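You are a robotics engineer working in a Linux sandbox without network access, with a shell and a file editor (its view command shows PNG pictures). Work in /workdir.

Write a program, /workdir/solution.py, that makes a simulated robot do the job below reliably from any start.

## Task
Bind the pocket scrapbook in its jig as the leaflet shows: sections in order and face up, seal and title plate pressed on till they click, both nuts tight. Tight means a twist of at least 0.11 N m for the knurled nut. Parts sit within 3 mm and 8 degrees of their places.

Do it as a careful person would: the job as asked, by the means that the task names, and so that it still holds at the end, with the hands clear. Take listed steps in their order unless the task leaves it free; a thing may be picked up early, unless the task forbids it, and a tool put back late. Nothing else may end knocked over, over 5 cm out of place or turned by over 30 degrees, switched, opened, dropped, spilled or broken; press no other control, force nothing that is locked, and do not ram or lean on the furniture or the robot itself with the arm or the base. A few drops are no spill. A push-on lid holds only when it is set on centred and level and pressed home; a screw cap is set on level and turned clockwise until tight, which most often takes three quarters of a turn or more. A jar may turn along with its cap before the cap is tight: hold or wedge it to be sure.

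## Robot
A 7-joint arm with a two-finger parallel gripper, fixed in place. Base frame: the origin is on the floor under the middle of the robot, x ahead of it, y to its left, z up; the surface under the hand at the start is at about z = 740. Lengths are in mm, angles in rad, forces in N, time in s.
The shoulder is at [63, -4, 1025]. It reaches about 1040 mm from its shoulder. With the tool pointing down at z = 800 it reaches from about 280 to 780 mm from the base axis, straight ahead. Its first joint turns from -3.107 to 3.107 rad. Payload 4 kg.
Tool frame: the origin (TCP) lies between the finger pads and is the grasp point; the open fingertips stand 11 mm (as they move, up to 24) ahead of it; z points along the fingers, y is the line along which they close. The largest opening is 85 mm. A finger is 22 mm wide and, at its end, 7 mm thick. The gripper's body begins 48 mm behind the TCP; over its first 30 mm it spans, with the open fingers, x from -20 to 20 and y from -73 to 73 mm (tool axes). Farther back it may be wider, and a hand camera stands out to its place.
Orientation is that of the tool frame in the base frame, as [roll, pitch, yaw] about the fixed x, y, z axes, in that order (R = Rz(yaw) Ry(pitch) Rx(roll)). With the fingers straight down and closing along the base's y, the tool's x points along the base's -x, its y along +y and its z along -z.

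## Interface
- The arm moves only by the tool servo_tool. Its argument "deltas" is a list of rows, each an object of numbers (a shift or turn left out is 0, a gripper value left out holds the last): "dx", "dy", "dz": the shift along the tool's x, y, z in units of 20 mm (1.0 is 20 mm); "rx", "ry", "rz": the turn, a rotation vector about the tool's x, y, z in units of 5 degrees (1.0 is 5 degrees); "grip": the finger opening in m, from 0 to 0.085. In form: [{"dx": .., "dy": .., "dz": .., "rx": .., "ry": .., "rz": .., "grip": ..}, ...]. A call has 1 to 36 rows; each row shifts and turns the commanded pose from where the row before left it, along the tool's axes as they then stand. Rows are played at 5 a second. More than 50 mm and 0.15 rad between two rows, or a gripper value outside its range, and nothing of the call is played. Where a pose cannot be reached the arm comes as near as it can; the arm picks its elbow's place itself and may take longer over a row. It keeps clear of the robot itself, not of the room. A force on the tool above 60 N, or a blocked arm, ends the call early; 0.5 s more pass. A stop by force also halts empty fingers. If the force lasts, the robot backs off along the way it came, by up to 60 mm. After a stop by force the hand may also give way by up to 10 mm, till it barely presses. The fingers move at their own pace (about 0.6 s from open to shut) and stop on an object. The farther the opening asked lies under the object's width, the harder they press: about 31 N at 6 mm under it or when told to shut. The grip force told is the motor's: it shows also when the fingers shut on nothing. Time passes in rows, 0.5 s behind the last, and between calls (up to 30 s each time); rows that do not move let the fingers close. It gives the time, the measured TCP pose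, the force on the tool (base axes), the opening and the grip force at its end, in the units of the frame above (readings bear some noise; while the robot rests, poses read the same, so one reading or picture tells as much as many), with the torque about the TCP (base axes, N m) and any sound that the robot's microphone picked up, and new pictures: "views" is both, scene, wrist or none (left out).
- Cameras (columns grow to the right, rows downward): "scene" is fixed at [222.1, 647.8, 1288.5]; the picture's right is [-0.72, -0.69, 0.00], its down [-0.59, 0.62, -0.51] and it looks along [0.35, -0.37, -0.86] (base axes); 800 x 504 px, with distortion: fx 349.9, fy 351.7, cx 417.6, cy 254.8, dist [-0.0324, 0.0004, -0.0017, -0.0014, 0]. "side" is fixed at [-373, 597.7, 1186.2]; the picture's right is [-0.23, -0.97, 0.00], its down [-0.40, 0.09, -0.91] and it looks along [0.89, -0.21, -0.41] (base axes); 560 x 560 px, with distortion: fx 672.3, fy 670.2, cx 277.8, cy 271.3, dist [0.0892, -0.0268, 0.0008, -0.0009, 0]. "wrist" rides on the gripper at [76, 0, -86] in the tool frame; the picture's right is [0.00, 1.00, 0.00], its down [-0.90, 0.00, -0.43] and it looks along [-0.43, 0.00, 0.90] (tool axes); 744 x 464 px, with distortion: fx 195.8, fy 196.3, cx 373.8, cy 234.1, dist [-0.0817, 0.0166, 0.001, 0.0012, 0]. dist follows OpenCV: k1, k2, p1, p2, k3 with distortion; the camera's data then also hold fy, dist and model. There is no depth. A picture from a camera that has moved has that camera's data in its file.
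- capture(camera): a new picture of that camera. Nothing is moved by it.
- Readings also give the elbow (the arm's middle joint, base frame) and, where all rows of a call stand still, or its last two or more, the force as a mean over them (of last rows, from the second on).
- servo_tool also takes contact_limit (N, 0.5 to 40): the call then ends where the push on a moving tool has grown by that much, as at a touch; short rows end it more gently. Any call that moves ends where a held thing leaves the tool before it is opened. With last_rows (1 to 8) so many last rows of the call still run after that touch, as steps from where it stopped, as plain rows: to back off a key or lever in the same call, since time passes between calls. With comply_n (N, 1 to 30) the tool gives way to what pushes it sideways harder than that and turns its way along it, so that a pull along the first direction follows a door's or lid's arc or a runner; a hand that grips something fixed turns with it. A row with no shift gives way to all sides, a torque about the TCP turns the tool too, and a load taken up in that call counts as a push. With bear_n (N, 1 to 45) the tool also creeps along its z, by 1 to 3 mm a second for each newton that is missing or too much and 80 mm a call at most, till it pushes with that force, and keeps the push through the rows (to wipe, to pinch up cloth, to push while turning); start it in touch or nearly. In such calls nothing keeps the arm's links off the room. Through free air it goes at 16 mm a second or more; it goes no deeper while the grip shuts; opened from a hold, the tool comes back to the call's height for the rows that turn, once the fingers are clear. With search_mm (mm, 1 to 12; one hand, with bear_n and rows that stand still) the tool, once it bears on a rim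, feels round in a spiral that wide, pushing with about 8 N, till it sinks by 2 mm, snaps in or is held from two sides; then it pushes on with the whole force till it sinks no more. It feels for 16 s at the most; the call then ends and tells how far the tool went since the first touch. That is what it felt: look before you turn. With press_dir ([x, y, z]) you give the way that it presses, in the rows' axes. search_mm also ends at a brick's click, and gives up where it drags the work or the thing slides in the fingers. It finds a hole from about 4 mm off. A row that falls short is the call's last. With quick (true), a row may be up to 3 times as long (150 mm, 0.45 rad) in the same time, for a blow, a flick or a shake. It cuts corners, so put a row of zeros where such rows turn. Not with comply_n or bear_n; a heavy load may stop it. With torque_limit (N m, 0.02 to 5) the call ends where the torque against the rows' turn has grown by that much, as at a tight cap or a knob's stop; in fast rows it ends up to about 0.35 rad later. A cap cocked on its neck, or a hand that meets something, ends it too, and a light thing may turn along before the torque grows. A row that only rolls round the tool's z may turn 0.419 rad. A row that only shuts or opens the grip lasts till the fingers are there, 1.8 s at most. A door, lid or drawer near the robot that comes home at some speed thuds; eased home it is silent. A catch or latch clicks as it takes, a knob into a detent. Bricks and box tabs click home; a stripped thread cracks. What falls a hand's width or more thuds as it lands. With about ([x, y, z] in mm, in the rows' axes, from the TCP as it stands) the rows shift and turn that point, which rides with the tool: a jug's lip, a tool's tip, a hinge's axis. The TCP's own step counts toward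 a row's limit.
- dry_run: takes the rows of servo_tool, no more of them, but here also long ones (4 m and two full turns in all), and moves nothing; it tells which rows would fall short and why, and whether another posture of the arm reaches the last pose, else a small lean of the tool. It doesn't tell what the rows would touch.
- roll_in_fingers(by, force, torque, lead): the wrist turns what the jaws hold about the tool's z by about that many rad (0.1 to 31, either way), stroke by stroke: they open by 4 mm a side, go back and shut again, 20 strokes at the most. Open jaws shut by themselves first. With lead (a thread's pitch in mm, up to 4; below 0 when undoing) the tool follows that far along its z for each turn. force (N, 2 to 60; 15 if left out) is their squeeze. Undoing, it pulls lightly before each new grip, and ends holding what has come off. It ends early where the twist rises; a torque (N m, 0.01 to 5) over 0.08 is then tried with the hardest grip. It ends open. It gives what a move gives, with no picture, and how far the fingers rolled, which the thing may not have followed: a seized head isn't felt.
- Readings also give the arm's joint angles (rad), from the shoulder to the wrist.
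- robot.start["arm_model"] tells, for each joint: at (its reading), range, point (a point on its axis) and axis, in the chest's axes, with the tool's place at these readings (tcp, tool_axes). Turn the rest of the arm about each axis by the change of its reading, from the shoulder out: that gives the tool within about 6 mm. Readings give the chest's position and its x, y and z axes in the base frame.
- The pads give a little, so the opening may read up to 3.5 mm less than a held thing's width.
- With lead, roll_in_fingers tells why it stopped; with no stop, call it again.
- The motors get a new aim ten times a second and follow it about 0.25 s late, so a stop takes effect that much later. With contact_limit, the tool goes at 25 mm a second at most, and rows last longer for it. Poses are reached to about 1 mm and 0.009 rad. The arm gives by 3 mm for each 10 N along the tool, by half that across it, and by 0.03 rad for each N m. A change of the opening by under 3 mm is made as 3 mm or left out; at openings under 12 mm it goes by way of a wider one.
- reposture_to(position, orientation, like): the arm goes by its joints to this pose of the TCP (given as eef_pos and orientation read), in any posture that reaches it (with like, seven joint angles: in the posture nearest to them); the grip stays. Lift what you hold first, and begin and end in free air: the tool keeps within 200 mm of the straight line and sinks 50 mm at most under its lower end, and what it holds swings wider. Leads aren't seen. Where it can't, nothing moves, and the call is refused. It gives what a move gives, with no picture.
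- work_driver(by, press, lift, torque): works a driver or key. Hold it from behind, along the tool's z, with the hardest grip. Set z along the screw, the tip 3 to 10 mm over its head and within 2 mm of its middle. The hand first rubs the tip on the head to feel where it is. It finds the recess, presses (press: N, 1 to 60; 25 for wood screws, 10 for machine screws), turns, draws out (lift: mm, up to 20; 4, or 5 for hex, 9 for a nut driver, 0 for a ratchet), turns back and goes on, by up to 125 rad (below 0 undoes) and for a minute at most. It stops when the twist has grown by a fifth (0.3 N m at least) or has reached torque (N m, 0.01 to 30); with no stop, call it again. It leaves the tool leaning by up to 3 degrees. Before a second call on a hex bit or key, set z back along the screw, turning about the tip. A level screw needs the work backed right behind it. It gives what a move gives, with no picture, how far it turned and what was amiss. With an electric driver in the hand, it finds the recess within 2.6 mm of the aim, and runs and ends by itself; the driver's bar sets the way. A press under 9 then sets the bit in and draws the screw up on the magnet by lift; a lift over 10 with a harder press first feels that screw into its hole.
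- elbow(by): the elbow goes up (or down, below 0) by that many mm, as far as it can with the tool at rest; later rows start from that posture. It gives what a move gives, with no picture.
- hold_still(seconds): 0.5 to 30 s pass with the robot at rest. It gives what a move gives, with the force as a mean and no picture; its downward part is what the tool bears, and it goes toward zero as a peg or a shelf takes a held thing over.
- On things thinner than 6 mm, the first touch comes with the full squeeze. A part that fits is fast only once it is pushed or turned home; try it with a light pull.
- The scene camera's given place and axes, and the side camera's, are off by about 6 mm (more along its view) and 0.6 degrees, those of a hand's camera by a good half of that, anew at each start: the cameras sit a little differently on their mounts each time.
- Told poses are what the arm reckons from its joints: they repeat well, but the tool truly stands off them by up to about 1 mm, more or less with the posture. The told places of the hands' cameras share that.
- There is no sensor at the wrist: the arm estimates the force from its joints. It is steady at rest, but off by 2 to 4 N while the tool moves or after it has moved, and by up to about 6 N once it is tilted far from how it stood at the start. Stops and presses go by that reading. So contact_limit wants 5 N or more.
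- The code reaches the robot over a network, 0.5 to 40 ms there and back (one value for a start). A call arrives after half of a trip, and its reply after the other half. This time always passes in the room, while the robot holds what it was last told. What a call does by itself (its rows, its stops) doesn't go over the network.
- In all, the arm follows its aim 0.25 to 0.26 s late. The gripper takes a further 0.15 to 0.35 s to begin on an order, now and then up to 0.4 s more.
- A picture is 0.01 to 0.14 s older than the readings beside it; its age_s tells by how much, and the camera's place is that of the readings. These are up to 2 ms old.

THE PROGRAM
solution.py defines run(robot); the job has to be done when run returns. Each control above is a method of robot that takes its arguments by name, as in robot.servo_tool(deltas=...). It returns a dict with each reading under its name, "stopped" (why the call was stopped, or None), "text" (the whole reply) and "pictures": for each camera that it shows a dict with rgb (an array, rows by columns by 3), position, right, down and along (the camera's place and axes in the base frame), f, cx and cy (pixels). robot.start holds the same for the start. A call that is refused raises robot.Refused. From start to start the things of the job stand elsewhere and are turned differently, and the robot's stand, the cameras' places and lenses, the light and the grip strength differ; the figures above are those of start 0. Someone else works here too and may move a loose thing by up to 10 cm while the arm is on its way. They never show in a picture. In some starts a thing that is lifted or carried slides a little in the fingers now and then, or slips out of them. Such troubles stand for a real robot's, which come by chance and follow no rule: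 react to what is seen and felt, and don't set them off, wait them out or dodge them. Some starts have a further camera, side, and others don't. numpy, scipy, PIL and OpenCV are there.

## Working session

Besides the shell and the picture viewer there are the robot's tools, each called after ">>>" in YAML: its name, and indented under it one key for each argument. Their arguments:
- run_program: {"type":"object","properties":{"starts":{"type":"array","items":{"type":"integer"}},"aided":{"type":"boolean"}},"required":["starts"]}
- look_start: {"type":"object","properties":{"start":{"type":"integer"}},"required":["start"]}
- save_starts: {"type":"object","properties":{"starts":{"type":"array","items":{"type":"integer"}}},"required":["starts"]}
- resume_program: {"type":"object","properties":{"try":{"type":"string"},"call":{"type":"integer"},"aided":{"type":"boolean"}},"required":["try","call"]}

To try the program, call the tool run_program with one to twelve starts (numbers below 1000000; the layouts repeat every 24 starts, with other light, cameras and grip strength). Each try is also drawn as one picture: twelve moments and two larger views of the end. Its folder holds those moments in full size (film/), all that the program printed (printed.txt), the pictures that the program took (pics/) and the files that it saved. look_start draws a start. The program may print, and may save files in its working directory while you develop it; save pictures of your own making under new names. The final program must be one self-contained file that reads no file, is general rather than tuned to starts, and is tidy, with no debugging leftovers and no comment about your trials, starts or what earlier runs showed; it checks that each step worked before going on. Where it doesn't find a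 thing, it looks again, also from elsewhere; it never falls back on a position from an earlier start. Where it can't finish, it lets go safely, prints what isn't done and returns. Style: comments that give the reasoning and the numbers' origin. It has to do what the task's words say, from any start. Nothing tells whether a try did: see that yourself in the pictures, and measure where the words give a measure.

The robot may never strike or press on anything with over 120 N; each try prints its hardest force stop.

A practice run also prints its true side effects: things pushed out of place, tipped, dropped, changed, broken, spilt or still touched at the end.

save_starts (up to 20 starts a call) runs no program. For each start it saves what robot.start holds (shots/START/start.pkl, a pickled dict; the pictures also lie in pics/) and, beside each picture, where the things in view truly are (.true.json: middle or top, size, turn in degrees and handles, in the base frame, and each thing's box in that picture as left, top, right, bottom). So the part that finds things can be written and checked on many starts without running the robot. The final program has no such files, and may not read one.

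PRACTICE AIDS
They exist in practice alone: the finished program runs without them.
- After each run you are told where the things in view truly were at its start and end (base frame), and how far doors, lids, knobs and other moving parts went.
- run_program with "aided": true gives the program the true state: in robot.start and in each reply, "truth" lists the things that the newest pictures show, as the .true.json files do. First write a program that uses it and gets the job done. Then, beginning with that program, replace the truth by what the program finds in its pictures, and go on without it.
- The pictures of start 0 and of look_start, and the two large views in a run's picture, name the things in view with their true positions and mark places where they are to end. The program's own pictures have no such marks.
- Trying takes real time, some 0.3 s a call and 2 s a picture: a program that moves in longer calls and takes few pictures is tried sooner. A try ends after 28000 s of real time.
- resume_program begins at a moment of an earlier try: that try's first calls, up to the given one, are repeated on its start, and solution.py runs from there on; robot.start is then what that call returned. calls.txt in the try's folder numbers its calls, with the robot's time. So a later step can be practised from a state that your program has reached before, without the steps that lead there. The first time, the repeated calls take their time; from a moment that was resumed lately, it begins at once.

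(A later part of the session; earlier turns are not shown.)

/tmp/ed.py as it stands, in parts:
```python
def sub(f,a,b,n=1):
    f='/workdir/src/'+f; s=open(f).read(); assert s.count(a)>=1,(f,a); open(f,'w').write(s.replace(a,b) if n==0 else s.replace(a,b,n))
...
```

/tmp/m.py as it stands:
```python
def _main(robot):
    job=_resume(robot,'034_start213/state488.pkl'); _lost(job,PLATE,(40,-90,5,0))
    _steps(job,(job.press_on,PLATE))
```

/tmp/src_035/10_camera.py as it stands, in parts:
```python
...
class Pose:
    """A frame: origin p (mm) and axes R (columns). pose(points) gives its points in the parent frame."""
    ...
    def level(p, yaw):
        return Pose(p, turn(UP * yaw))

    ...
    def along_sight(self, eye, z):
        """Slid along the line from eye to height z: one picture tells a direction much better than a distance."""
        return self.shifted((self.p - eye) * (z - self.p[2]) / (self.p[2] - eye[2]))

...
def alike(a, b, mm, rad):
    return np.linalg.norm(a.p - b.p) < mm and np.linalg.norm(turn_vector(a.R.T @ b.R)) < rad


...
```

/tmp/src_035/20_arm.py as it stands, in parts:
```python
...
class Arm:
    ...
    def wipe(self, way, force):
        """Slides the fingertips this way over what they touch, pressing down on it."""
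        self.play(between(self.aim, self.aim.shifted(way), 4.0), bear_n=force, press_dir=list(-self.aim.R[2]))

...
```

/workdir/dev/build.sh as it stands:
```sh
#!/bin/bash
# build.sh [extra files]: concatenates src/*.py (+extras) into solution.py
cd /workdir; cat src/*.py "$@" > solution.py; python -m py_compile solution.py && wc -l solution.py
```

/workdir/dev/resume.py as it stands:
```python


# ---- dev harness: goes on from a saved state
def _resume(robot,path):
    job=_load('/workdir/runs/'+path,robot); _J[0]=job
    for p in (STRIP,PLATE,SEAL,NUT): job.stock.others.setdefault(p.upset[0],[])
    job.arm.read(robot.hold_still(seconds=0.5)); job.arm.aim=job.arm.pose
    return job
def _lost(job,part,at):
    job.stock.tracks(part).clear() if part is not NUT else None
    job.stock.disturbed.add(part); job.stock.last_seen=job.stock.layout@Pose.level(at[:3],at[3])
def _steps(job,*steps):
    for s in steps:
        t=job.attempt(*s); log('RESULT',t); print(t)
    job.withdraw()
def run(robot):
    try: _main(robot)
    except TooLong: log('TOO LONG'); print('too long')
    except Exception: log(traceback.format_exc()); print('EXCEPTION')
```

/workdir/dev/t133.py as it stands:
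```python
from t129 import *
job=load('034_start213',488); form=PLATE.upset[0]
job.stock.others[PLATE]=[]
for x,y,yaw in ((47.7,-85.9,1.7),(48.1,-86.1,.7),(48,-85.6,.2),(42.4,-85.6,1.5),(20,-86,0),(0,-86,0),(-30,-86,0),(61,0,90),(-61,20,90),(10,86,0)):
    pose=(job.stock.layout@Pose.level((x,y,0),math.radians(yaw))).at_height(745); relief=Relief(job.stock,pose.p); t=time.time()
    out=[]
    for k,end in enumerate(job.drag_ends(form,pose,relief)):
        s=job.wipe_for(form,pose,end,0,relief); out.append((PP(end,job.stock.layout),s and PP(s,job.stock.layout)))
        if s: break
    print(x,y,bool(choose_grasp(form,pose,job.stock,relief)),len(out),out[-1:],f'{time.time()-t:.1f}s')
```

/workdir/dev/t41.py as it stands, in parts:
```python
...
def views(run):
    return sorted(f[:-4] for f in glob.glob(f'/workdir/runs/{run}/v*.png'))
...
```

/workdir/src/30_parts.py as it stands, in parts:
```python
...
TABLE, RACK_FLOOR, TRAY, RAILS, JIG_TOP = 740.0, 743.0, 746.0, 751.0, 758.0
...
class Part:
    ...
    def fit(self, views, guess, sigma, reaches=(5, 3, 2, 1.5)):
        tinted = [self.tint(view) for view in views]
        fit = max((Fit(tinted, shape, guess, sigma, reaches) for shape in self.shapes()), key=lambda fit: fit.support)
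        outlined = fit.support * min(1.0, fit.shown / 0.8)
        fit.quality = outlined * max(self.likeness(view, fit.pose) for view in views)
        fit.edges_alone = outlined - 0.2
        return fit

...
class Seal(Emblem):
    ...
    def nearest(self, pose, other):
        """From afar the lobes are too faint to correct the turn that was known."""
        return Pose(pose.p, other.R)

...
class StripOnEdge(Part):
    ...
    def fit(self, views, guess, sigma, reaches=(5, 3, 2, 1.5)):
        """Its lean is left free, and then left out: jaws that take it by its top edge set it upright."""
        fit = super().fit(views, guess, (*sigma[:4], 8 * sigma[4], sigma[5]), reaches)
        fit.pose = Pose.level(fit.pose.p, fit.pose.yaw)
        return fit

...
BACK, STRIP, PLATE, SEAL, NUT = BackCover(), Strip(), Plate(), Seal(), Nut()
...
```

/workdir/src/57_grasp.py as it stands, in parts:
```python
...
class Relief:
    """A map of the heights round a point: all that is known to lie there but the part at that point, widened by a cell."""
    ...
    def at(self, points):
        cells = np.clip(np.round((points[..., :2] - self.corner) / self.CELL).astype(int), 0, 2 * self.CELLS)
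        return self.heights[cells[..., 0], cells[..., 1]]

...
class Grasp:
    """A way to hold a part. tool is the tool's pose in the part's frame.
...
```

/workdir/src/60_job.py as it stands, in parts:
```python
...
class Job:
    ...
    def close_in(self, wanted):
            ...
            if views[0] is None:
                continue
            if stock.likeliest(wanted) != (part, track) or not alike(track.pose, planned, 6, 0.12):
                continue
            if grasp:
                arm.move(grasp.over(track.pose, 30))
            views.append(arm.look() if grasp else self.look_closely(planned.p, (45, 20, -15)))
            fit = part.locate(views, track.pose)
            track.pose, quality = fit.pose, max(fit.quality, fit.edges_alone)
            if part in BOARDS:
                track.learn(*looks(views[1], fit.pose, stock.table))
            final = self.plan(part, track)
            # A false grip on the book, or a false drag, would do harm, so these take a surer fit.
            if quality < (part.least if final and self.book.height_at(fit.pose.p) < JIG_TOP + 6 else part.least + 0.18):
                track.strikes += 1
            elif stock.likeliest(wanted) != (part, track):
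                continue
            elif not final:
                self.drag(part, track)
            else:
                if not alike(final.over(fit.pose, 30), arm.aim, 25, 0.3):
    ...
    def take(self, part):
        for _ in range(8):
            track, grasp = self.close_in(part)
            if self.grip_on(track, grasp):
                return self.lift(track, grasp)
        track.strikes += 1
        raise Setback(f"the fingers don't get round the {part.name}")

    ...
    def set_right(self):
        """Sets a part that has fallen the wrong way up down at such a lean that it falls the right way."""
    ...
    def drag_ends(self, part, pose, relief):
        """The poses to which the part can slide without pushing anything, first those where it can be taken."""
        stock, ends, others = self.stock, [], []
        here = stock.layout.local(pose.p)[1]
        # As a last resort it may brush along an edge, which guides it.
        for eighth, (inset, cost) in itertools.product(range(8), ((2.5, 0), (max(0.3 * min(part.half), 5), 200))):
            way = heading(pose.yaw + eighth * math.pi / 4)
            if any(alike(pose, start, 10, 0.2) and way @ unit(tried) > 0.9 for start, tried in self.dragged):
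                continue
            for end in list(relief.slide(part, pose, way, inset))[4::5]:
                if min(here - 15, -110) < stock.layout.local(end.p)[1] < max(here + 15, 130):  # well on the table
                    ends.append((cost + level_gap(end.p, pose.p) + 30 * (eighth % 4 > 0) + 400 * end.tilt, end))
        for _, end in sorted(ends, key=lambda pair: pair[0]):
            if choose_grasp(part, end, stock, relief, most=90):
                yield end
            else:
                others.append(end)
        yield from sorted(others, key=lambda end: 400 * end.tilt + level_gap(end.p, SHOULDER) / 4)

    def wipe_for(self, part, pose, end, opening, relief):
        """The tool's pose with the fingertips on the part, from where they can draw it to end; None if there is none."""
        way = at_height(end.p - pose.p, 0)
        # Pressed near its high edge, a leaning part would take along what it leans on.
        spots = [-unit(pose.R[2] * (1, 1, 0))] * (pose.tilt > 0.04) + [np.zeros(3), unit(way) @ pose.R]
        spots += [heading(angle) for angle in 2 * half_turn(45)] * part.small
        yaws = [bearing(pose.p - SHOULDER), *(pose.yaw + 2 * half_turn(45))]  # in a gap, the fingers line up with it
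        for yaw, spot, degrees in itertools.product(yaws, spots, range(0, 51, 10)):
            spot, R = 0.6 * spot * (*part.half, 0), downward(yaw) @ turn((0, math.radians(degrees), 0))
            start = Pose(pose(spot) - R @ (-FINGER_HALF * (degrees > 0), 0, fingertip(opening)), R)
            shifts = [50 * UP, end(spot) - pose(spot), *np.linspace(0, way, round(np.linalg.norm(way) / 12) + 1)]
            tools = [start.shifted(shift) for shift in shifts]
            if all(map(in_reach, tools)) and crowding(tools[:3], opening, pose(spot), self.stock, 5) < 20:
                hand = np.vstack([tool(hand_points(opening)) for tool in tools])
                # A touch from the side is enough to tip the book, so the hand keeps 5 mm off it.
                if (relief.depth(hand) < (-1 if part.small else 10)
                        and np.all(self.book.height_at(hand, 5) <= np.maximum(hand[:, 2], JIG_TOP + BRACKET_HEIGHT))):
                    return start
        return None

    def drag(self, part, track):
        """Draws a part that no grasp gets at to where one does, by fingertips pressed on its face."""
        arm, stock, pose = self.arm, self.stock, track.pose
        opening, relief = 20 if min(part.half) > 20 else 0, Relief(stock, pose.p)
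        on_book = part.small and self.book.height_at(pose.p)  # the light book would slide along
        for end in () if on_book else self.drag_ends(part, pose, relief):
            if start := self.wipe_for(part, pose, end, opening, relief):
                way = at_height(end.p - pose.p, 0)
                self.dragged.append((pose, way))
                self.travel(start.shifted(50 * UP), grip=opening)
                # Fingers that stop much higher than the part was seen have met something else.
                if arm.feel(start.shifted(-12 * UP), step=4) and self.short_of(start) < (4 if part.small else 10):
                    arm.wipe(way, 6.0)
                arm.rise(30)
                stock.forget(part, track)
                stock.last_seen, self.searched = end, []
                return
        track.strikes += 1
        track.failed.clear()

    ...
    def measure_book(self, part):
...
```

```bash
cd /workdir; sed -i 's/(-1 if part.small else 10)/(1.5 if part.small else 10)/' src/60_job.py; bash dev/build.sh; (cd dev; python t133.py); bash dev/build.sh dev/log.py dev/resume.py /tmp/m.py
```

```text
2500 solution.py
47.7 -85.9 False 1 [('(72.7,-85.2,745.0 y1.7 t0.0)', '(61.6,-81.1,770.5 y43.1 t10.0)')] 0.2s
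48.1 -86.1 False 1 [('(73.1,-85.8,745.0 y0.7 t0.0)', '(62.0,-81.4,770.5 y43.0 t10.0)')] 0.1s
48 -85.6 False 1 [('(73.0,-85.5,745.0 y0.2 t0.0)', '(58.6,-84.1,771.3 y43.1 t20.0)')] 0.2s
42.4 -85.6 False 1 [('(92.4,-84.3,745.0 y1.5 t0.0)', '(49.6,-87.1,771.3 y43.4 t30.0)')] 0.2s
20 -86 False 1 [('(95.0,-86.0,745.0 y0.0 t0.0)', '(15.1,-96.4,770.5 y45.0 t40.0)')] 0.3s
0 -86 False 1 [('(75.0,-86.0,745.0 y0.0 t0.0)', '(-4.8,-96.5,770.5 y46.6 t40.0)')] 0.3s
-30 -86 False 1 [('(70.0,-86.0,745.0 y0.0 t0.0)', '(-30.0,-97.3,768.9 y90.0 t50.0)')] 0.4s
61 0 False 1 [('(86.0,0.0,745.0 y90.0 t0.0)', '(66.4,0.0,769.0 y180.0 t0.0)')] 0.4s
-61 20 False 1 [('(-78.7,37.7,745.0 y90.0 t0.0)', '(-68.5,20.4,770.5 y58.3 t40.0)')] 0.3s
10 86 False 1 [('(-7.7,103.7,745.0 y0.0 t0.0)', '(10.0,92.7,770.5 y90.0 t10.0)')] 0.6s
2656 solution.py
```

>>> resume_program:
  try: "034_start213"
  call: 506

```text
start 213: the program ran to its end; ended at 1329 s after 184 calls; force stops 0; side effects: none; picture: runs/041_start213/film.png
truly, at the start (base frame, mm): binding jig middle [425.0, 470.0, 751.0], turned 0.0 degrees; back cover middle [312.0, 372.0, 783.0], turned 4.0 degrees; road map section middle [655.0, 475.0, 753.0], turned -1.0 degrees; marbled section middle [139.0, 339.0, 753.0], turned 9.0 degrees; ledger section middle [659.0, 335.0, 753.0], turned 3.0 degrees; bus ticket section middle [295.0, 501.0, 753.0], turned 7.0 degrees; postage section middle [743.0, 477.0, 753.0], turned -1.0 degrees; music section middle [226.0, 350.0, 753.0], turned 9.0 degrees; blue patterned section middle [567.0, 472.0, 753.0], turned 3.0 degrees; moth section middle [120.0, 477.0, 753.0], turned 7.0 degrees; dictionary section middle [747.0, 337.0, 753.0], turned -1.0 degrees; shell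 section middle [207.0, 489.0, 753.0], turned 9.0 degrees; front cover middle [571.0, 332.0, 753.0], turned 1.0 degrees; brass spine strip middle [444.0, 621.0, 752.0], turned 61.0 degrees; bee seal medallion middle [412.0, 351.0, 754.0], turned 1.0 degrees; title plate middle [476.0, 353.0, 753.0], turned 1.0 degrees
truly, at the end (base frame, mm): binding jig middle [425.0, 470.0, 751.0], turned 0.0 degrees; back cover middle [426.0, 470.0, 789.0], turned 0.0 degrees; road map section middle [426.0, 471.0, 763.0], turned 0.0 degrees; marbled section middle [426.0, 471.0, 767.0], turned 0.0 degrees; ledger section middle [426.0, 470.0, 772.0], turned 0.0 degrees; bus ticket section middle [426.0, 470.0, 776.0], turned 0.0 degrees; postage section middle [426.0, 470.0, 781.0], turned 0.0 degrees; music section middle [425.0, 471.0, 785.0], turned 0.0 degrees; blue patterned section middle [426.0, 470.0, 789.0], turned 0.0 degrees; moth section middle [426.0, 471.0, 794.0], turned 0.0 degrees; dictionary section middle [425.0, 470.0, 798.0], turned 0.0 degrees; shell section middle [426.0, 470.0, 803.0], turned 0.0 degrees; front cover middle [426.0, 471.0, 807.0], turned 0.0 degrees; brass spine strip middle [444.0, 621.0, 752.0], turned 61.0 degrees; bee seal medallion middle [412.0, 350.0, 754.0], turned 3.0 degrees; title plate middle [482.0, 386.0, 743.0], turned 7.0 degrees
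too long
```

```bash
cd /workdir; grep -v "note .*\[\]" runs/041_start213/log.txt | cut -c1-220
```

```text
[693 c489 v0] == press_on title plate cpu 0
[697 c493 v2]   bookfit 2 [0.44 0.08] -0.4 sup 0.66 shown 0.93
[727 c501 v6]   note overturned title plate [('(47.6,-85.6,745.0 y-0.0 t0.0)', 0.91)]
[743 c503 v7]   note overturned title plate [('(48.2,-85.5,745.0 y0.7 t0.0)', 0.91)]
[745 c505 v8]   locate q 0.0 (48.2,-85.5,745.0 y1.5 t0.0) from (48.2,-85.5,745.0 y0.7 t0.0)
[745 c505 v8]  DRAG overturned title plate (48.2,-85.5,745.0 y1.5 t0.0)
[754 c509 v8]   feel drag True above goal 11.6 side [0.52 1.27] F [-1.7, -0.3, 0.7]
[756 c510 v8]   wiped [24.99  0.55  0.  ] (83.7,-83.0,766.1 y43.1 t20.1) [-1.4, 0.6, -1.2]
[770 c517 v10]   note title plate [('(7.4,-47.8,813.0 y-0.1 t0.0)', 0.5)]
[804 c525 v14]   note overturned title plate [('(57.6,-84.5,745.0 y0.9 t0.0)', 0.75)]
[820 c527 v15]   note overturned title plate [('(57.9,-84.8,744.9 y1.7 t0.0)', 0.76)]
[822 c529 v16]   locate q 0.0 (57.9,-84.8,745.0 y1.8 t0.0) from (57.9,-84.8,744.9 y1.7 t0.0)
[822 c529 v16]  DRAG overturned title plate (57.9,-84.8,745.0 y1.8 t0.0)
[830 c532 v16]   feel drag True above goal 11.8 side [0.65 0.25] F [-2.1, -0.4, -0.5]
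[835 c533 v16]   wiped [-99.96  -2.87   0.  ] (-37.8,-99.8,763.9 y91.8 t50.1) [3.5, -3.0, 3.8]
[836 c534 v16]   elbow -0.98
[847 c539 v17]   elbow 0.4
[858 c542 v18]   note overturned title plate [('(8.7,-84.3,745.0 y-0.6 t0.0)', 0.98)]
[868 c544 v19]   note overturned title plate [('(8.5,-84.3,744.9 y0.2 t0.0)', 0.98)]
[870 c546 v20]   locate q 0.0 (8.5,-84.3,745.0 y0.1 t0.0) from (8.5,-84.3,744.9 y0.2 t0.0)
[870 c546 v20]  DRAG overturned title plate (8.5,-84.3,745.0 y0.1 t0.0)
[874 c548 v20]   elbow -0.64
[882 c551 v20]   feel drag True above goal 11.8 side [-0.2  -0.32] F [-1.1, 0.7, -0.1]
[886 c552 v20]   wiped [75.   -0.18  0.  ] (73.7,-95.8,763.7 y46.2 t50.2) [-5.1, 0.6, 4.4]
[887 c553 v20]   elbow -0.6
[912 c562 v23]   note overturned title plate [('(28.6,-83.1,745.0 y1.1 t0.0)', 0.89)]
[912 c562 v23]   elbow 0.38
[922 c565 v24]   note overturned title plate [('(28.0,-84.2,744.9 y1.5 t0.0)', 0.89)]
[924 c567 v25]   locate q 0.0 (28.0,-84.2,745.0 y1.4 t0.0) from (28.0,-84.2,744.9 y1.5 t0.0)
[924 c567 v25]  DRAG overturned title plate (28.0,-84.2,745.0 y1.4 t0.0)
[934 c571 v25]   feel drag True above goal 11.6 side [ 0.01 -0.66] F [-1.9, -0.3, -0.1]
[938 c572 v25]   wiped [49.99  1.    0.  ] (70.6,-95.3,767.4 y44.6 t50.4) [-3.5, 2.5, 2.8]
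[945 c576 v26]   elbow -0.93
[972 c583 v29]   note overturned title plate [('(56.5,-83.6,745.0 y6.9 t0.0)', 0.92)]
[988 c585 v30]   note overturned title plate [('(57.2,-83.8,745.0 y6.7 t0.0)', 0.92)]
[990 c587 v31]   locate q 0.0 (57.2,-83.8,745.0 y6.9 t0.0) from (57.2,-83.8,745.0 y6.7 t0.0)
[990 c587 v31]  DRAG overturned title plate (57.2,-83.8,745.0 y6.9 t0.0)
[992 c589 v32]   note overturned title plate [('(57.2,-83.8,745.0 y6.7 t0.0)', 0.92)]
[994 c591 v33]   locate q 0.0 (57.2,-83.8,745.0 y6.8 t0.0) from (57.2,-83.8,745.0 y6.7 t0.0)
[994 c591 v33]  DRAG overturned title plate (57.2,-83.8,745.0 y6.8 t0.0)
[996 c593 v34]   note overturned title plate [('(57.2,-83.6,745.0 y6.6 t0.0)', 0.92)]
[998 c595 v35]   locate q 0.0 (57.2,-83.6,745.0 y6.8 t0.0) from (57.2,-83.6,745.0 y6.6 t0.0)
[998 c595 v35]  DRAG overturned title plate (57.2,-83.6,745.0 y6.8 t0.0)
[1000 c597 v36]   note overturned title plate [('(57.1,-83.8,745.0 y7.0 t0.0)', 0.92)]
[1003 c599 v37]   locate q 0.0 (57.2,-83.8,745.0 y7.1 t0.0) from (57.1,-83.8,745.0 y7.0 t0.0)
[1003 c599 v37]  DRAG overturned title plate (57.2,-83.8,745.0 y7.1 t0.0)
[1005 c601 v38]   note overturned title plate [('(57.1,-83.9,745.0 y6.7 t0.0)', 0.92)]
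[1007 c603 v39]   locate q 0.0 (57.1,-83.9,745.0 y7.0 t0.0) from (57.1,-83.9,745.0 y6.7 t0.0)
[1007 c603 v39]  DRAG overturned title plate (57.1,-83.9,745.0 y7.0 t0.0)
[1027 c607 v41]   note overturned title plate [('(57.1,-83.9,745.0 y7.0 t0.0)', 0.92)]
[1044 c609 v42]   note overturned title plate [('(57.1,-83.9,745.0 y7.0 t0.0)', 0.92)]
[1146 c623 v49]   note overturned title plate [('(57.2,-83.9,745.0 y7.8 t0.0)', 0.93)]
[1164 c627 v51]   note overturned title plate [('(67.0,-85.7,756.0 y6.3 t0.0)', 0.9)]
[1176 c629 v52]   note overturned title plate [('(57.5,-84.2,745.0 y7.0 t0.0)', 0.93)]
[1176 c629 v52] SETBACK found no way to take the title plate
[1176 c629 v52]  recover NoneType (3.5,-92.0,856.9 y6.3 t0.0) 28.0
[1181 c634 v54]   bookfit 2 [0.14 0.04] 0.1 sup 0.64 shown 0.93
[1187 c636 v55]   note overturned title plate [('(57.1,-83.8,745.0 y6.0 t0.0)', 0.93)]
[1189 c638 v56]   elbow -0.55
[1206 c643 v58]   note overturned title plate [('(67.0,-85.7,756.0 y6.3 t0.0)', 0.9)]
[1214 c645 v59]   note overturned title plate [('(67.0,-85.7,756.0 y6.3 t0.0)', 0.9)]
[1224 c647 v60]   note overturned title plate [('(57.1,-83.8,745.0 y6.0 t0.0)', 0.93)]
[1234 c649 v61]   note overturned title plate [('(57.1,-83.8,745.0 y6.0 t0.0)', 0.93)]
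[1310 c665 v69]   note overturned title plate [('(67.0,-85.7,756.0 y6.3 t0.0)', 0.9)]
[1310 c665 v69] SETBACK the title plate is not in sight
[1310 c665 v69]  recover NoneType (206.4,-48.9,863.6 y89.9 t0.1) 0.0
[1325 c671 v71]   bookfit 2 [-0.37  0.01] 0.1 sup 0.67 shown 0.93
[1329 c672 v71] TOO LONG
```

```bash
cd /workdir; cat > /tmp/e.py <<'E'
import sys; sys.path.insert(0,'/tmp')
from ed import *
f='60_job.py'
sub(f,"if any(alike(pose, start, 10, 0.2) and way","if any(alike(pose, start, part.spacing / 2, 0.2) and way")
sub(f,"arm.wipe(way, 6.0)","arm.wipe(way, 9.0)")
E
python /tmp/e.py; bash dev/build.sh dev/log.py dev/resume.py /tmp/m.py
```

```text
2656 solution.py
```

>>> resume_program:
  try: "034_start213"
  call: 506

```text
start 213: the program ran to its end; ended at 1068 s after 177 calls; force stops 0; side effects: none; picture: runs/042_start213/film.png
truly, at the start (base frame, mm): binding jig middle [425.0, 470.0, 751.0], turned 0.0 degrees; back cover middle [312.0, 372.0, 783.0], turned 4.0 degrees; road map section middle [655.0, 475.0, 753.0], turned -1.0 degrees; marbled section middle [139.0, 339.0, 753.0], turned 9.0 degrees; ledger section middle [659.0, 335.0, 753.0], turned 3.0 degrees; bus ticket section middle [295.0, 501.0, 753.0], turned 7.0 degrees; postage section middle [743.0, 477.0, 753.0], turned -1.0 degrees; music section middle [226.0, 350.0, 753.0], turned 9.0 degrees; blue patterned section middle [567.0, 472.0, 753.0], turned 3.0 degrees; moth section middle [120.0, 477.0, 753.0], turned 7.0 degrees; dictionary section middle [747.0, 337.0, 753.0], turned -1.0 degrees; shell section middle [207.0, 489.0, 753.0], turned 9.0 degrees; front cover middle [571.0, 332.0, 753.0], turned 1.0 degrees; brass spine strip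 middle [444.0, 621.0, 752.0], turned 61.0 degrees; bee seal medallion middle [412.0, 351.0, 754.0], turned 1.0 degrees; title plate middle [476.0, 353.0, 753.0], turned 1.0 degrees
truly, at the end (base frame, mm): binding jig middle [425.0, 470.0, 751.0], turned 0.0 degrees; back cover middle [426.0, 470.0, 789.0], turned 0.0 degrees; road map section middle [426.0, 471.0, 763.0], turned 0.0 degrees; marbled section middle [426.0, 470.0, 767.0], turned 0.0 degrees; ledger section middle [426.0, 470.0, 772.0], turned 0.0 degrees; bus ticket section middle [426.0, 470.0, 776.0], turned 0.0 degrees; postage section middle [426.0, 470.0, 781.0], turned 0.0 degrees; music section middle [425.0, 471.0, 785.0], turned 0.0 degrees; blue patterned section middle [426.0, 471.0, 789.0], turned 0.0 degrees; moth section middle [426.0, 471.0, 794.0], turned 0.0 degrees; dictionary section middle [425.0, 471.0, 798.0], turned 0.0 degrees; shell section middle [426.0, 470.0, 803.0], turned 0.0 degrees; front cover middle [426.0, 471.0, 807.0], turned 0.0 degrees; brass spine strip middle [444.0, 621.0, 752.0], turned 61.0 degrees; bee seal medallion middle [412.0, 351.0, 754.0], turned 1.0 degrees; title plate middle [435.0, 495.0, 811.0], turned 0.0 degrees
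None
```

```bash
cd /workdir; grep -v "note .*\[\]" runs/042_start213/log.txt | cut -c1-220
```

```text
[693 c489 v0] == press_on title plate cpu 0
[697 c493 v2]   bookfit 2 [-0.04 -0.07] 0.1 sup 0.67 shown 0.93
[710 c497 v4]   note overturned title plate [('(48.0,-86.3,745.0 y1.0 t0.0)', 0.63)]
[720 c499 v5]   note overturned title plate [('(48.0,-85.9,744.9 y1.7 t0.0)', 0.78)]
[722 c501 v6]   locate q 0.0 (48.0,-85.9,745.0 y1.7 t0.0) from (48.0,-85.9,744.9 y1.7 t0.0)
[722 c501 v6]  DRAG overturned title plate (48.0,-85.9,745.0 y1.7 t0.0)
[730 c505 v6]   feel drag True above goal 11.7 side [ 0.76 -0.18] F [-1.2, -0.5, 0.0]
[732 c506 v6]   wiped [24.99  0.65  0.  ] (85.7,-82.3,770.0 y43.1 t20.5) [0.0, 1.9, 3.1]
[766 c517 v10]   note overturned title plate [('(63.6,-83.2,745.0 y1.0 t0.0)', 0.95)]
[782 c519 v11]   note overturned title plate [('(63.9,-83.2,745.0 y2.5 t0.0)', 0.95)]
[784 c521 v12]   locate q 0.0 (63.9,-83.2,745.0 y2.5 t0.0) from (63.9,-83.2,745.0 y2.5 t0.0)
[784 c521 v12]  DRAG overturned title plate (63.9,-83.2,745.0 y2.5 t0.0)
[791 c523 v12]   feel drag True above goal 11.6 side [ 0.63 -0.12] F [-2.3, -0.9, 0.4]
[793 c524 v12]   wiped [24.98  1.    0.  ] (87.0,-79.7,768.7 y42.1 t0.1) [-7.8, -0.8, 11.7]
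[807 c530 v14]   note title plate [('(7.8,-47.7,813.0 y-0.1 t0.0)', 0.54)]
[807 c530 v14]   note overturned title plate [('(79.9,-81.3,745.0 y2.6 t0.0)', 0.9)]
[819 c532 v15]   note overturned title plate [('(80.2,-81.2,745.0 y4.7 t0.0)', 0.9)]
[821 c534 v16]   locate q 0.87 (80.2,-81.2,745.0 y4.4 t0.0) from (80.2,-81.2,745.0 y4.7 t0.0)
[822 c535 v16]  grasp title plate (80.2,-81.2,745.0 y4.4 t0.0) side 0 lean [0. 0.] roll -37 cover 4.5 open 28 at [0. 0.] doubt 2.1
[825 c537 v16]   feel reach_down True above goal 9.9 side [-0.37  0.7 ] F [-1.8, -0.5, 0.4]
[826 c538 v16]   reach_down True (80.2,-81.2,744.7 y4.4 t0.0) over goal 0.2
[827 c539 v16]   grip 8 17.8 [-1.3, 1.5, -0.2]
[827 c540 v17]   hold [ 0.22  0.   -0.26] [-0.26 -0.   -0.1 ] seen [-0.13  0.   -0.  ] sup 0.94 0.93 op 17.8
[828 c541 v17]  SET RIGHT
[828 c541 v17]   roomy (146.2,-136.7,748.0 y123.2 t0.0) tool (146.4,-136.8,768.0 y123.3 t0.3) 90.0
[835 c543 v17] STOP stopped in row 5: the held thing left the tool; the commanded pose is now the measured one (146.3,-136.5,773.2 y123.1 t0.2) [-1.3, -0.3, 2.6] 8.0
[835 c543 v17] SETBACK stopped in row 5: the held thing left the tool; the commanded pose is now the measured one
[835 c543 v17]  recover NoneType (146.3,-136.5,773.2 y123.1 t0.2) 8.0
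[846 c548 v19]   bookfit 2 [ 0.25 -0.02] 0.0 sup 0.65 shown 0.93
[863 c556 v23]   note overturned title plate [('(144.6,-138.7,745.0 y137.7 t0.0)', 0.69)]
[866 c558 v24]   note overturned title plate [('(144.2,-139.2,745.0 y137.8 t0.0)', 0.78)]
[868 c560 v25]   locate q 0.0 (144.2,-139.1,748.0 y137.9 t0.0) from (144.2,-139.2,745.0 y137.8 t0.0)
[873 c561 v25]   elbow 0.43
[876 c563 v25]  grasp title plate (144.2,-139.1,748.0 y137.9 t0.0) side 180 lean [0. 0.] roll -75 cover 4.5 open 28 at [0. 0.] doubt 4.3
[879 c565 v25]   feel reach_down True above goal 10.8 side [ 0.33 -0.46] F [-1.4, 0.1, 0.9]
[880 c566 v25]   reach_down True (144.2,-139.1,748.6 y137.9 t0.0) over goal 0.3
[881 c567 v25]   grip 8 17.8 [-1.1, 0.1, -0.7]
[881 c568 v26]   hold [ 0.71 -0.   -0.16] [-0.03 -0.23 -0.1 ] seen [ 0.88 -0.   -0.09] sup 0.54 0.47 op 17.8
[882 c569 v26]  SET RIGHT
[882 c569 v26]   roomy (146.2,-136.7,748.0 y-56.8 t0.0) tool (145.8,-136.2,767.9 y123.3 t0.2) 90.0
[888 c570 v26] STOP stopped in row 23: the held thing left the tool; the commanded pose is now the measured one (145.6,-137.0,787.6 y103.6 t0.5) [-1.8, 0.2, -0.4] 8.0
[888 c570 v26] SETBACK stopped in row 23: the held thing left the tool; the commanded pose is now the measured one
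[888 c570 v26]  recover NoneType (145.6,-137.0,787.6 y103.6 t0.5) 8.0
[897 c575 v28]   bookfit 2 [0.22 0.29] -0.2 sup 0.67 shown 0.93
[905 c579 v30]   note overturned title plate [('(145.1,-138.3,745.0 y-97.9 t0.0)', 0.68)]
[909 c581 v31]   note overturned title plate [('(144.5,-138.2,745.0 y-98.3 t0.0)', 0.78)]
[911 c583 v32]   locate q 0.0 (144.5,-138.2,745.0 y-98.7 t0.0) from (144.5,-138.2,745.0 y-98.3 t0.0)
[911 c583 v32]  DRAG overturned title plate (144.5,-138.2,745.0 y-98.7 t0.0)
[918 c585 v32]   feel drag True above goal 15.5 side [0.3  0.21] F [-0.8, 0.5, 0.3]
[921 c586 v32]   wiped [-49.4    7.75   0.  ] (100.8,-130.4,772.6 y33.3 t1.0) [3.7, -0.6, 9.5]
[930 c592 v34]   note overturned title plate [('(105.0,-132.1,756.0 y-99.0 t0.0)', 0.68)]
[941 c596 v36]   elbow 0.35
[949 c599 v37]   elbow -0.36
[955 c602 v38]   note overturned title plate [('(104.5,-128.5,756.0 y-98.7 t0.0)', 0.87)]
[966 c604 v39]   note overturned title plate [('(107.3,-131.0,755.9 y-98.3 t0.0)', 0.87)]
[966 c604 v39]   elbow 0.38
[969 c607 v40]   locate q 0.62 (107.4,-131.3,750.8 y-98.6 t0.0) from (107.3,-131.0,755.9 y-98.3 t0.0)
[970 c608 v40]  grasp title plate (107.4,-131.3,750.8 y-98.6 t0.0) side 0 lean [0. 0.] roll -134 cover 4.5 open 28 at [0. 0.] doubt 22.6
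[973 c610 v40]   feel reach_down True above goal 7.9 side [-0.41 -0.64] F [-1.2, 1.6, 0.3]
[974 c611 v40]   reach_down True (107.4,-131.3,748.6 y-98.6 t0.0) over goal -0.8
[975 c612 v40]   grip 8 17.8 [-1.0, 1.4, -0.7]
[975 c613 v41]   hold [0.38 0.   0.13] [ 0.03 -0.11 -0.18] seen [ 0.07 -0.    0.25] sup 0.47 0.47 op 17.8
[976 c614 v41]  SET RIGHT
[976 c614 v41]   roomy (146.2,-136.7,748.0 y123.2 t0.0) tool (146.4,-137.0,767.6 y123.4 t0.1) 90.0
[986 c616 v41]   feel put_down True above goal 4.8 side [0.46 0.71] F [-0.8, 0.8, 1.4]
[994 c621 v41]   feel reach_down True above goal 11.0 side [-1.26  2.45] F [-1.5, 1.4, 0.4]
[995 c622 v41]   reach_down True (146.2,-136.7,748.8 y123.2 t0.0) over goal 0.5
[996 c623 v41]   grip 8 17.8 [-1.3, 1.0, -1.3]
[996 c624 v42]   hold [ 0.89  0.   -0.34] [ 0.07  0.18 -0.07] seen [ 0.78  0.   -0.24] sup 0.99 0.98 op 17.8
[997 c625 v42]   roomy (146.2,-136.7,773.0 y-146.8 t66.6) tool (127.2,-149.1,771.3 y33.2 t73.6) -0.0
[1010 c628 v42]   feel put_down False above goal 0.3 side [0.01 0.07] F [-1.2, 1.6, -0.5]
[1013 c631 v42]   elbow -0.59
[1019 c634 v42]   elbow -0.85
[1026 c638 v43]   note title plate [('(136.9,-143.5,745.0 y-147.9 t0.0)', 0.9)]
[1030 c640 v44]   note title plate [('(136.9,-143.5,745.1 y-147.8 t0.0)', 0.9)]
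[1032 c642 v45]   locate q 0.88 (137.0,-143.4,748.0 y-147.4 t0.0) from (136.9,-143.5,745.1 y-147.8 t0.0)
[1037 c644 v45]  grasp title plate (137.0,-143.4,748.0 y-147.4 t0.0) side 180 lean [0. 0.] roll -1 cover 4.5 open 28 at [0. 0.] doubt 2.1
[1040 c646 v45]   feel reach_down True above goal 10.6 side [-0.03 -0.36] F [-2.6, -1.1, 1.4]
[1041 c647 v45]   reach_down True (137.0,-143.4,748.4 y-147.4 t0.0) over goal 0.4
[1042 c648 v45]   grip 8 17.8 [-1.9, -1.2, -0.8]
[1042 c649 v46]   hold [-0.    0.   -0.37] [ 0.09  0.   -0.09] seen [ 0.42 -0.   -0.41] sup 0.91 0.86 op 17.8
[1049 c652 v47]   bookfit 1 [-1.25  0.42] 0.1 sup 0.63 shown 0.26
[1053 c654 v48]   hold [-0.    0.   -0.37] [ 0.09  0.   -0.09] seen [ 0.42 -0.   -0.41] sup 0.87 0.91 op 17.8
[1053 c654 v48]   bookfit 1 [-0.92  0.05] 0.3 sup 0.76 shown 0.81
[1055 c656 v48]   offer (0, 0, 0) (10.3,25.2,839.4 y-179.9 t0.2) goal (10.3,24.8,833.1 y-179.9 t0.1)
[1057 c657 v48]   feel press_on True above goal 6.4 side [-0.55  0.42] F [-2.1, -0.6, 0.8]
[1063 c661 v48]   feel touch True above goal 4.8 side [0.25 0.46] F [-1.2, -0.4, -0.4]
[1063 c661 v48]  TOUCH 0.8
[1064 c662 v48]   bear 12 (11.0,25.9,836.1 y-179.9 t0.2) [-4.8, -4.2, 11.8] False
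[1066 c663 v48] HEARD ['heard: snap'] [-6.3, -8.0, 23.6]
[1066 c663 v48]   bear 24 (10.8,26.0,836.4 y-179.8 t0.3) [-6.3, -8.0, 23.6] True
[1067 c664 v48] RESULT None
```

```bash
cd /workdir; cat > /tmp/e.py <<'E'
import sys; sys.path.insert(0,'/tmp')
from ed import *
f='60_job.py'
sub(f,'''            track.pose, quality = fit.pose, max(fit.quality, fit.edges_alone)
''','''            track.pose, quality = fit.pose, max(fit.quality, fit.edges_alone)
            if part.small:  # its height is told poorly, but it can't lie under the floor of a rack or of the tray
                floor = min(Relief(stock, fit.pose.p).at(fit.pose.p), TRAY)
                track.pose = fit.pose = fit.pose.along_sight(views[0].camera.p, max(fit.pose.p[2], floor + part.thick))
''')
E
python /tmp/e.py; grep "== press_on seal\|== screw" runs/035_start218/log.txt runs/035_start224/log.txt | cut -c1-100
cat > /tmp/m.py <<'E'
def _flip(job,part,lean=None):
    form=part.upset[0]; job.take(part); side=job.grasp.side
    job.grasp=Grasp(form,side,0,0,0,5)
    if lean: old=form.lean; form.lean=lean
    job.set_right()
    if lean: form.lean=old
def _main(robot):
    job=_resume(robot,'035_start218/state%d.pkl'%CALL); job.measure_book(SEAL)
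    _flip(job,SEAL)
    _steps(job,(job.press_on,SEAL),(job.thread,STRIP))
    _flip(job,NUT,(0,1.31))
    _steps(job,(job.screw_on_nut,),(job.screw_on_nut,))
E
```

```text
runs/035_start218/log.txt:[802 c570 v170] == press_on seal cpu 123
runs/035_start218/log.txt:[882 c637 v189] == screw_on_nut cpu 130
runs/035_start218/log.txt:[1112 c680 v195] == screw_on_nut cpu 132
runs/035_start224/log.txt:[584 c453 v149] == press_on seal cpu 68
runs/035_start224/log.txt:[782 c603 v208] == screw_on_nut cpu 90
runs/035_start224/log.txt:[1033 c664 v216] == screw_on_nut cpu 98
```

```bash
cd /workdir; sed -i 's/(0,1.31)/(0,1.25)/; s/%CALL/%570/' /tmp/m.py; bash dev/build.sh dev/log.py dev/resume.py /tmp/m.py
```

```text
2668 solution.py
```

>>> resume_program:
  try: "035_start218"
  call: 570

```text
start 218: the program ran to its end; ended at 1098 s after 207 calls; force stops 0; side effects: none; picture: runs/043_start218/film.png
truly, at the start (base frame, mm): binding jig middle [425.0, 470.0, 751.0], turned 0.0 degrees; back cover middle [272.0, 334.0, 783.0], turned 172.0 degrees; road map section middle [628.0, 545.0, 753.0], turned 14.0 degrees; marbled section middle [71.0, 354.0, 753.0], turned -7.0 degrees; ledger section middle [667.0, 410.0, 753.0], turned 18.0 degrees; bus ticket section middle [264.0, 468.0, 753.0], turned -9.0 degrees; postage section middle [713.0, 569.0, 753.0], turned 14.0 degrees; music section middle [158.0, 342.0, 753.0], turned -7.0 degrees; blue patterned section middle [544.0, 520.0, 753.0], turned 18.0 degrees; moth section middle [90.0, 492.0, 753.0], turned -9.0 degrees; dictionary section middle [751.0, 434.0, 753.0], turned 14.0 degrees; shell section middle [177.0, 480.0, 753.0], turned -7.0 degrees; front cover middle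 [582.0, 386.0, 753.0], turned 16.0 degrees; brass spine strip middle [392.0, 591.0, 752.0], turned 102.0 degrees; bee seal medallion middle [396.0, 309.0, 754.0], turned -13.0 degrees; title plate middle [459.0, 295.0, 753.0], turned -13.0 degrees
truly, at the end (base frame, mm): binding jig middle [425.0, 470.0, 751.0], turned 0.0 degrees; back cover middle [425.0, 470.0, 789.0], turned 0.0 degrees; road map section middle [425.0, 470.0, 763.0], turned 0.0 degrees; marbled section middle [425.0, 471.0, 767.0], turned 0.0 degrees; ledger section middle [425.0, 470.0, 772.0], turned 0.0 degrees; bus ticket section middle [425.0, 470.0, 776.0], turned -1.0 degrees; postage section middle [426.0, 470.0, 781.0], turned 0.0 degrees; music section middle [426.0, 470.0, 785.0], turned 0.0 degrees; blue patterned section middle [426.0, 470.0, 789.0], turned 0.0 degrees; moth section middle [426.0, 471.0, 794.0], turned 0.0 degrees; dictionary section middle [426.0, 471.0, 798.0], turned 0.0 degrees; shell section middle [426.0, 471.0, 803.0], turned 0.0 degrees; front cover middle [426.0, 471.0, 807.0], turned 0.0 degrees; brass spine strip middle [392.0, 591.0, 752.0], turned 102.0 degrees; bee seal medallion middle [248.0, 322.0, 747.0], turned 64.0 degrees; title plate middle [435.0, 495.0, 811.0], turned 0.0 degrees
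too long
```

```bash
cd /workdir; grep -v "note .*\[\]" runs/043_start218/log.txt | cut -c1-220
```

```text
[806 c576 v2]   bookfit 2 [-0.05 -0.04] 0.0 sup 0.77 shown 0.92
[808 c578 v3]   note seal [('(-28.6,-161.4,758.0 y-13.0 t0.0)', 0.76)]
[810 c580 v4]   locate q 0.67 (-28.6,-161.4,758.0 y-8.8 t0.0) from (-28.6,-161.4,757.9 y-9.7 t0.0)
[811 c581 v4]  grasp seal (-28.6,-161.4,758.0 y-13.0 t0.0) side 0 lean [0. 0.] roll -56 cover 6.5 open 38 at [0. 0.] doubt 4.7
[815 c584 v4]   reach_down True (-28.6,-161.4,758.0 y-13.0 t0.0) over goal 0.1
[816 c585 v4]   grip 18 27.9 [-0.9, -1.0, -1.1]
[816 c586 v5]   hold [ 0.1  0.  -0.1] [ 0.21 -0.29 -0.38] seen [ 0.   -0.49 -0.3 ] sup 0.65 0.65 op 27.9
[817 c587 v5]  SET RIGHT
[817 c587 v5]   roomy (-180.5,-140.5,750.0 y60.9 t0.0) tool (-180.6,-140.4,767.5 y61.3 t0.4) 0.0
[822 c589 v5]   feel put_down True above goal 5.0 side [0.33 0.76] F [0.4, -1.9, -0.2]
[830 c594 v5]   feel reach_down True above goal 10.9 side [1.75 3.22] F [-0.3, -1.0, 1.5]
[831 c595 v5]   reach_down True (-180.5,-140.5,751.3 y60.9 t0.0) over goal -0.2
[832 c596 v5]   grip 18 27.9 [-0.3, -1.3, 0.2]
[832 c597 v6]   hold [0.05 0.   0.2 ] [-0.24 -0.11 -0.14] seen [ 0.35 -0.05 -0.06] sup 0.73 0.72 op 27.9
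[834 c598 v6]   roomy (-180.5,-140.5,770.9 y-59.1 t66.6) tool (-170.0,-157.9,771.1 y121.8 t73.3) 63.0
[845 c601 v6]   feel put_down False above goal 0.0 side [0.55 0.07] F [-0.3, -4.2, -0.5]
[847 c603 v6] == press_on seal cpu 3
[847 c603 v6]   bookfit 2 [ 0.01 -0.  ] -0.0 sup 0.77 shown 0.92
[857 c610 v9]   elbow -0.37
[861 c613 v10]   note overturned seal [('(-174.2,-147.6,747.0 y-60.0 t0.0)', 0.83)]
[865 c615 v11]   note overturned seal [('(-176.7,-147.0,746.9 y-60.0 t0.0)', 0.83)]
[866 c617 v12]   locate q 0.62 (-176.6,-146.9,750.0 y-60.0 t0.0) from (-176.7,-147.0,746.9 y-60.0 t0.0)
[867 c618 v12]  grasp seal (-176.6,-146.9,750.0 y-60.0 t0.0) side 120 lean [0. 0.] roll 0 cover 6.5 open 38 at [0. 0.] doubt 3.5
[871 c620 v12]   feel reach_down True above goal 10.7 side [0.28 0.01] F [0.8, -2.3, 0.7]
[872 c621 v12]   reach_down True (-176.6,-146.9,751.1 y-60.0 t0.0) over goal -0.5
[873 c622 v12]   grip 18 27.5 [0.8, -2.3, 0.3]
[873 c623 v13]   hold [ 0.02 -0.03  0.42] [-0.24 -0.04 -0.1 ] seen [-0.85  0.6   0.31] sup 0.73 0.66 op 27.5
[874 c624 v13]  SET RIGHT
[874 c624 v13]   roomy (-180.5,-140.5,750.0 y-59.1 t0.0) tool (-180.5,-140.5,767.0 y61.0 t0.2) 0.0
[878 c626 v13]   feel put_down True above goal 5.1 side [0.31 0.68] F [-0.9, 0.5, 1.0]
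[885 c631 v13]   feel reach_down True above goal 10.7 side [2.35 3.72] F [-0.1, -1.2, 2.2]
[886 c632 v13]   reach_down True (-180.5,-140.5,751.1 y-59.1 t0.0) over goal -0.1
[888 c633 v13]   grip 18 27.5 [-0.5, -1.3, 0.8]
[888 c634 v14]   hold [ 0.4  -0.69  0.14] [-0.09 -0.08  0.13] seen [-0.19 -0.89  0.1 ] sup 0.78 0.74 op 27.5
[889 c635 v14]   roomy (-180.5,-140.5,770.5 y43.8 t66.6) tool (-169.8,-158.3,771.3 y120.6 t73.6) 63.0
[902 c638 v14]   feel put_down False above goal 0.3 side [-0.23  0.63] F [-1.5, -3.8, 1.9]
[910 c643 v15]   note seal [('(-177.5,-149.3,747.0 y43.8 t66.6)', 0.51)]
[912 c645 v16]   note seal [('(-176.1,-148.9,746.9 y43.8 t66.6)', 0.62)]
[914 c647 v17]   locate q 0.39 (-175.6,-148.8,754.8 y67.6 t0.0) from (-175.6,-148.9,747.4 y66.4 t66.6)
[916 c649 v18]   note seal [('(-177.9,-147.6,754.8 y43.8 t66.6)', 0.62)]
[918 c651 v19]   locate q 0.46 (-177.3,-149.2,747.0 y10.7 t0.0) from (-177.2,-148.9,757.7 y16.1 t66.5)
[920 c653 v20]   note seal [('(-177.4,-148.0,749.9 y43.8 t66.6)', 0.62)]
[922 c655 v21]   locate q 0.49 (-176.3,-149.9,747.0 y-154.9 t0.0) from (-176.5,-149.5,753.5 y-159.3 t66.5)
[924 c657 v22]   note seal [('(-177.5,-148.2,749.9 y43.8 t66.6)', 0.69)]
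[925 c659 v23]   locate q 0.49 (-177.0,-148.9,747.0 y13.8 t0.0) from (-177.0,-148.8,751.2 y14.3 t66.5)
[925 c659 v23]   elbow -0.5
[929 c662 v24]   note seal [('(-177.0,-148.8,750.0 y43.8 t66.6)', 0.69)]
[932 c664 v25]   note seal [('(-176.8,-149.2,746.9 y43.8 t66.6)', 0.7)]
[935 c666 v26]   note seal [('(-175.1,-149.5,746.9 y43.8 t66.6)', 0.77)]
[938 c668 v27]   note seal [('(-177.4,-148.5,746.8 y43.8 t66.6)', 0.77)]
[940 c670 v28]   locate q 0.45 (-176.5,-149.8,747.0 y-153.4 t0.0) from (-176.6,-149.2,748.7 y-153.1 t66.6)
[943 c672 v29]   note seal [('(-178.7,-149.8,746.9 y43.8 t66.6)', 0.79)]
[950 c676 v31]   elbow -0.4
[955 c679 v32]   note seal [('(-178.7,-149.8,746.9 y43.8 t66.6)', 0.79)]
[964 c683 v34]   note seal [('(-178.7,-149.8,746.9 y43.8 t66.6)', 0.79)]
[974 c687 v36]   note seal [('(-174.0,-148.5,747.0 y43.8 t66.6)', 0.95)]
[977 c689 v37]   note seal [('(-174.0,-148.5,747.0 y43.8 t66.6)', 0.95)]
[980 c691 v38]   note seal [('(-174.0,-148.5,747.0 y43.8 t66.6)', 0.95)]
[997 c705 v45]   note seal [('(-174.0,-148.5,747.0 y43.8 t66.6)', 0.95)]
[1002 c709 v47]   note seal [('(-173.5,-150.8,747.0 y43.8 t66.6)', 0.97)]
[1014 c719 v52]   elbow -0.37
[1020 c725 v53] SETBACK the seal is not in sight
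[1020 c725 v53]  recover NoneType (207.5,-47.7,863.0 y90.0 t0.0) 0.0
[1028 c731 v55]   bookfit 2 [-0.01  0.08] 0.1 sup 0.8 shown 0.93
[1032 c733 v56]   note seal [('(-176.3,-148.9,747.0 y43.8 t66.6)', 0.58)]
[1034 c735 v57]   note seal [('(-177.2,-148.1,747.0 y43.8 t66.6)', 0.69)]
[1036 c737 v58]   locate q 0.53 (-176.3,-149.7,747.0 y-154.3 t0.0) from (-176.2,-149.5,750.3 y-153.6 t66.5)
[1038 c739 v59]   note seal [('(-177.6,-147.3,749.9 y43.8 t66.6)', 0.69)]
[1040 c741 v60]   locate q 0.52 (-177.0,-148.4,747.5 y7.4 t0.0) from (-177.2,-148.1,751.8 y13.8 t66.5)
[1042 c743 v61]   note seal [('(-175.8,-148.8,749.9 y43.8 t66.6)', 0.69)]
[1044 c745 v62]   locate q 0.47 (-176.2,-149.7,747.0 y-156.7 t0.0) from (-176.2,-149.3,750.4 y-153.5 t66.6)
[1046 c747 v63]   note seal [('(-177.3,-148.1,750.0 y43.8 t66.6)', 0.69)]
[1048 c749 v64]   locate q 0.39 (-177.1,-148.5,765.0 y75.7 t0.0) from (-177.0,-148.7,751.3 y70.5 t66.5)
[1050 c751 v65]   note seal [('(-177.1,-148.5,765.0 y43.8 t66.6)', 0.69)]
[1052 c753 v66]   note seal [('(-177.2,-149.4,746.9 y43.8 t66.6)', 0.73)]
[1056 c755 v67]   note seal [('(-174.7,-149.4,746.9 y43.8 t66.6)', 0.74)]
[1060 c757 v68]   note seal [('(-178.9,-149.1,746.9 y43.8 t66.6)', 0.83)]
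[1063 c759 v69]   note seal [('(-177.8,-148.3,746.9 y43.8 t66.6)', 0.83)]
[1065 c761 v70]   locate q 0.42 (-177.8,-149.0,748.5 y178.0 t0.0) from (-177.7,-149.0,748.3 y179.3 t66.5)
[1072 c765 v72]   elbow -0.36
[1076 c768 v73]   note seal [('(-177.8,-148.9,750.0 y43.8 t66.6)', 0.83)]
[1086 c772 v75]   note seal [('(-177.8,-148.9,750.0 y43.8 t66.6)', 0.83)]
[1095 c776 v77]   note seal [('(-173.6,-148.4,747.0 y43.8 t66.6)', 0.94)]
[1098 c777 v77] TOO LONG
```

```bash
cd /workdir; cat > /tmp/e.py <<'E'
import sys; sys.path.insert(0,'/tmp')
from ed import *
sub('30_parts.py',"return Pose(pose.p, other.R)","return Pose.level(pose.p, other.yaw)")
E
python /tmp/e.py; bash dev/build.sh dev/log.py dev/resume.py /tmp/m.py; cd dev; python t61.py 043_start218 5,10,11,13,15,16 3 1.3 220,60,520,360
```

```text
2668 solution.py
```

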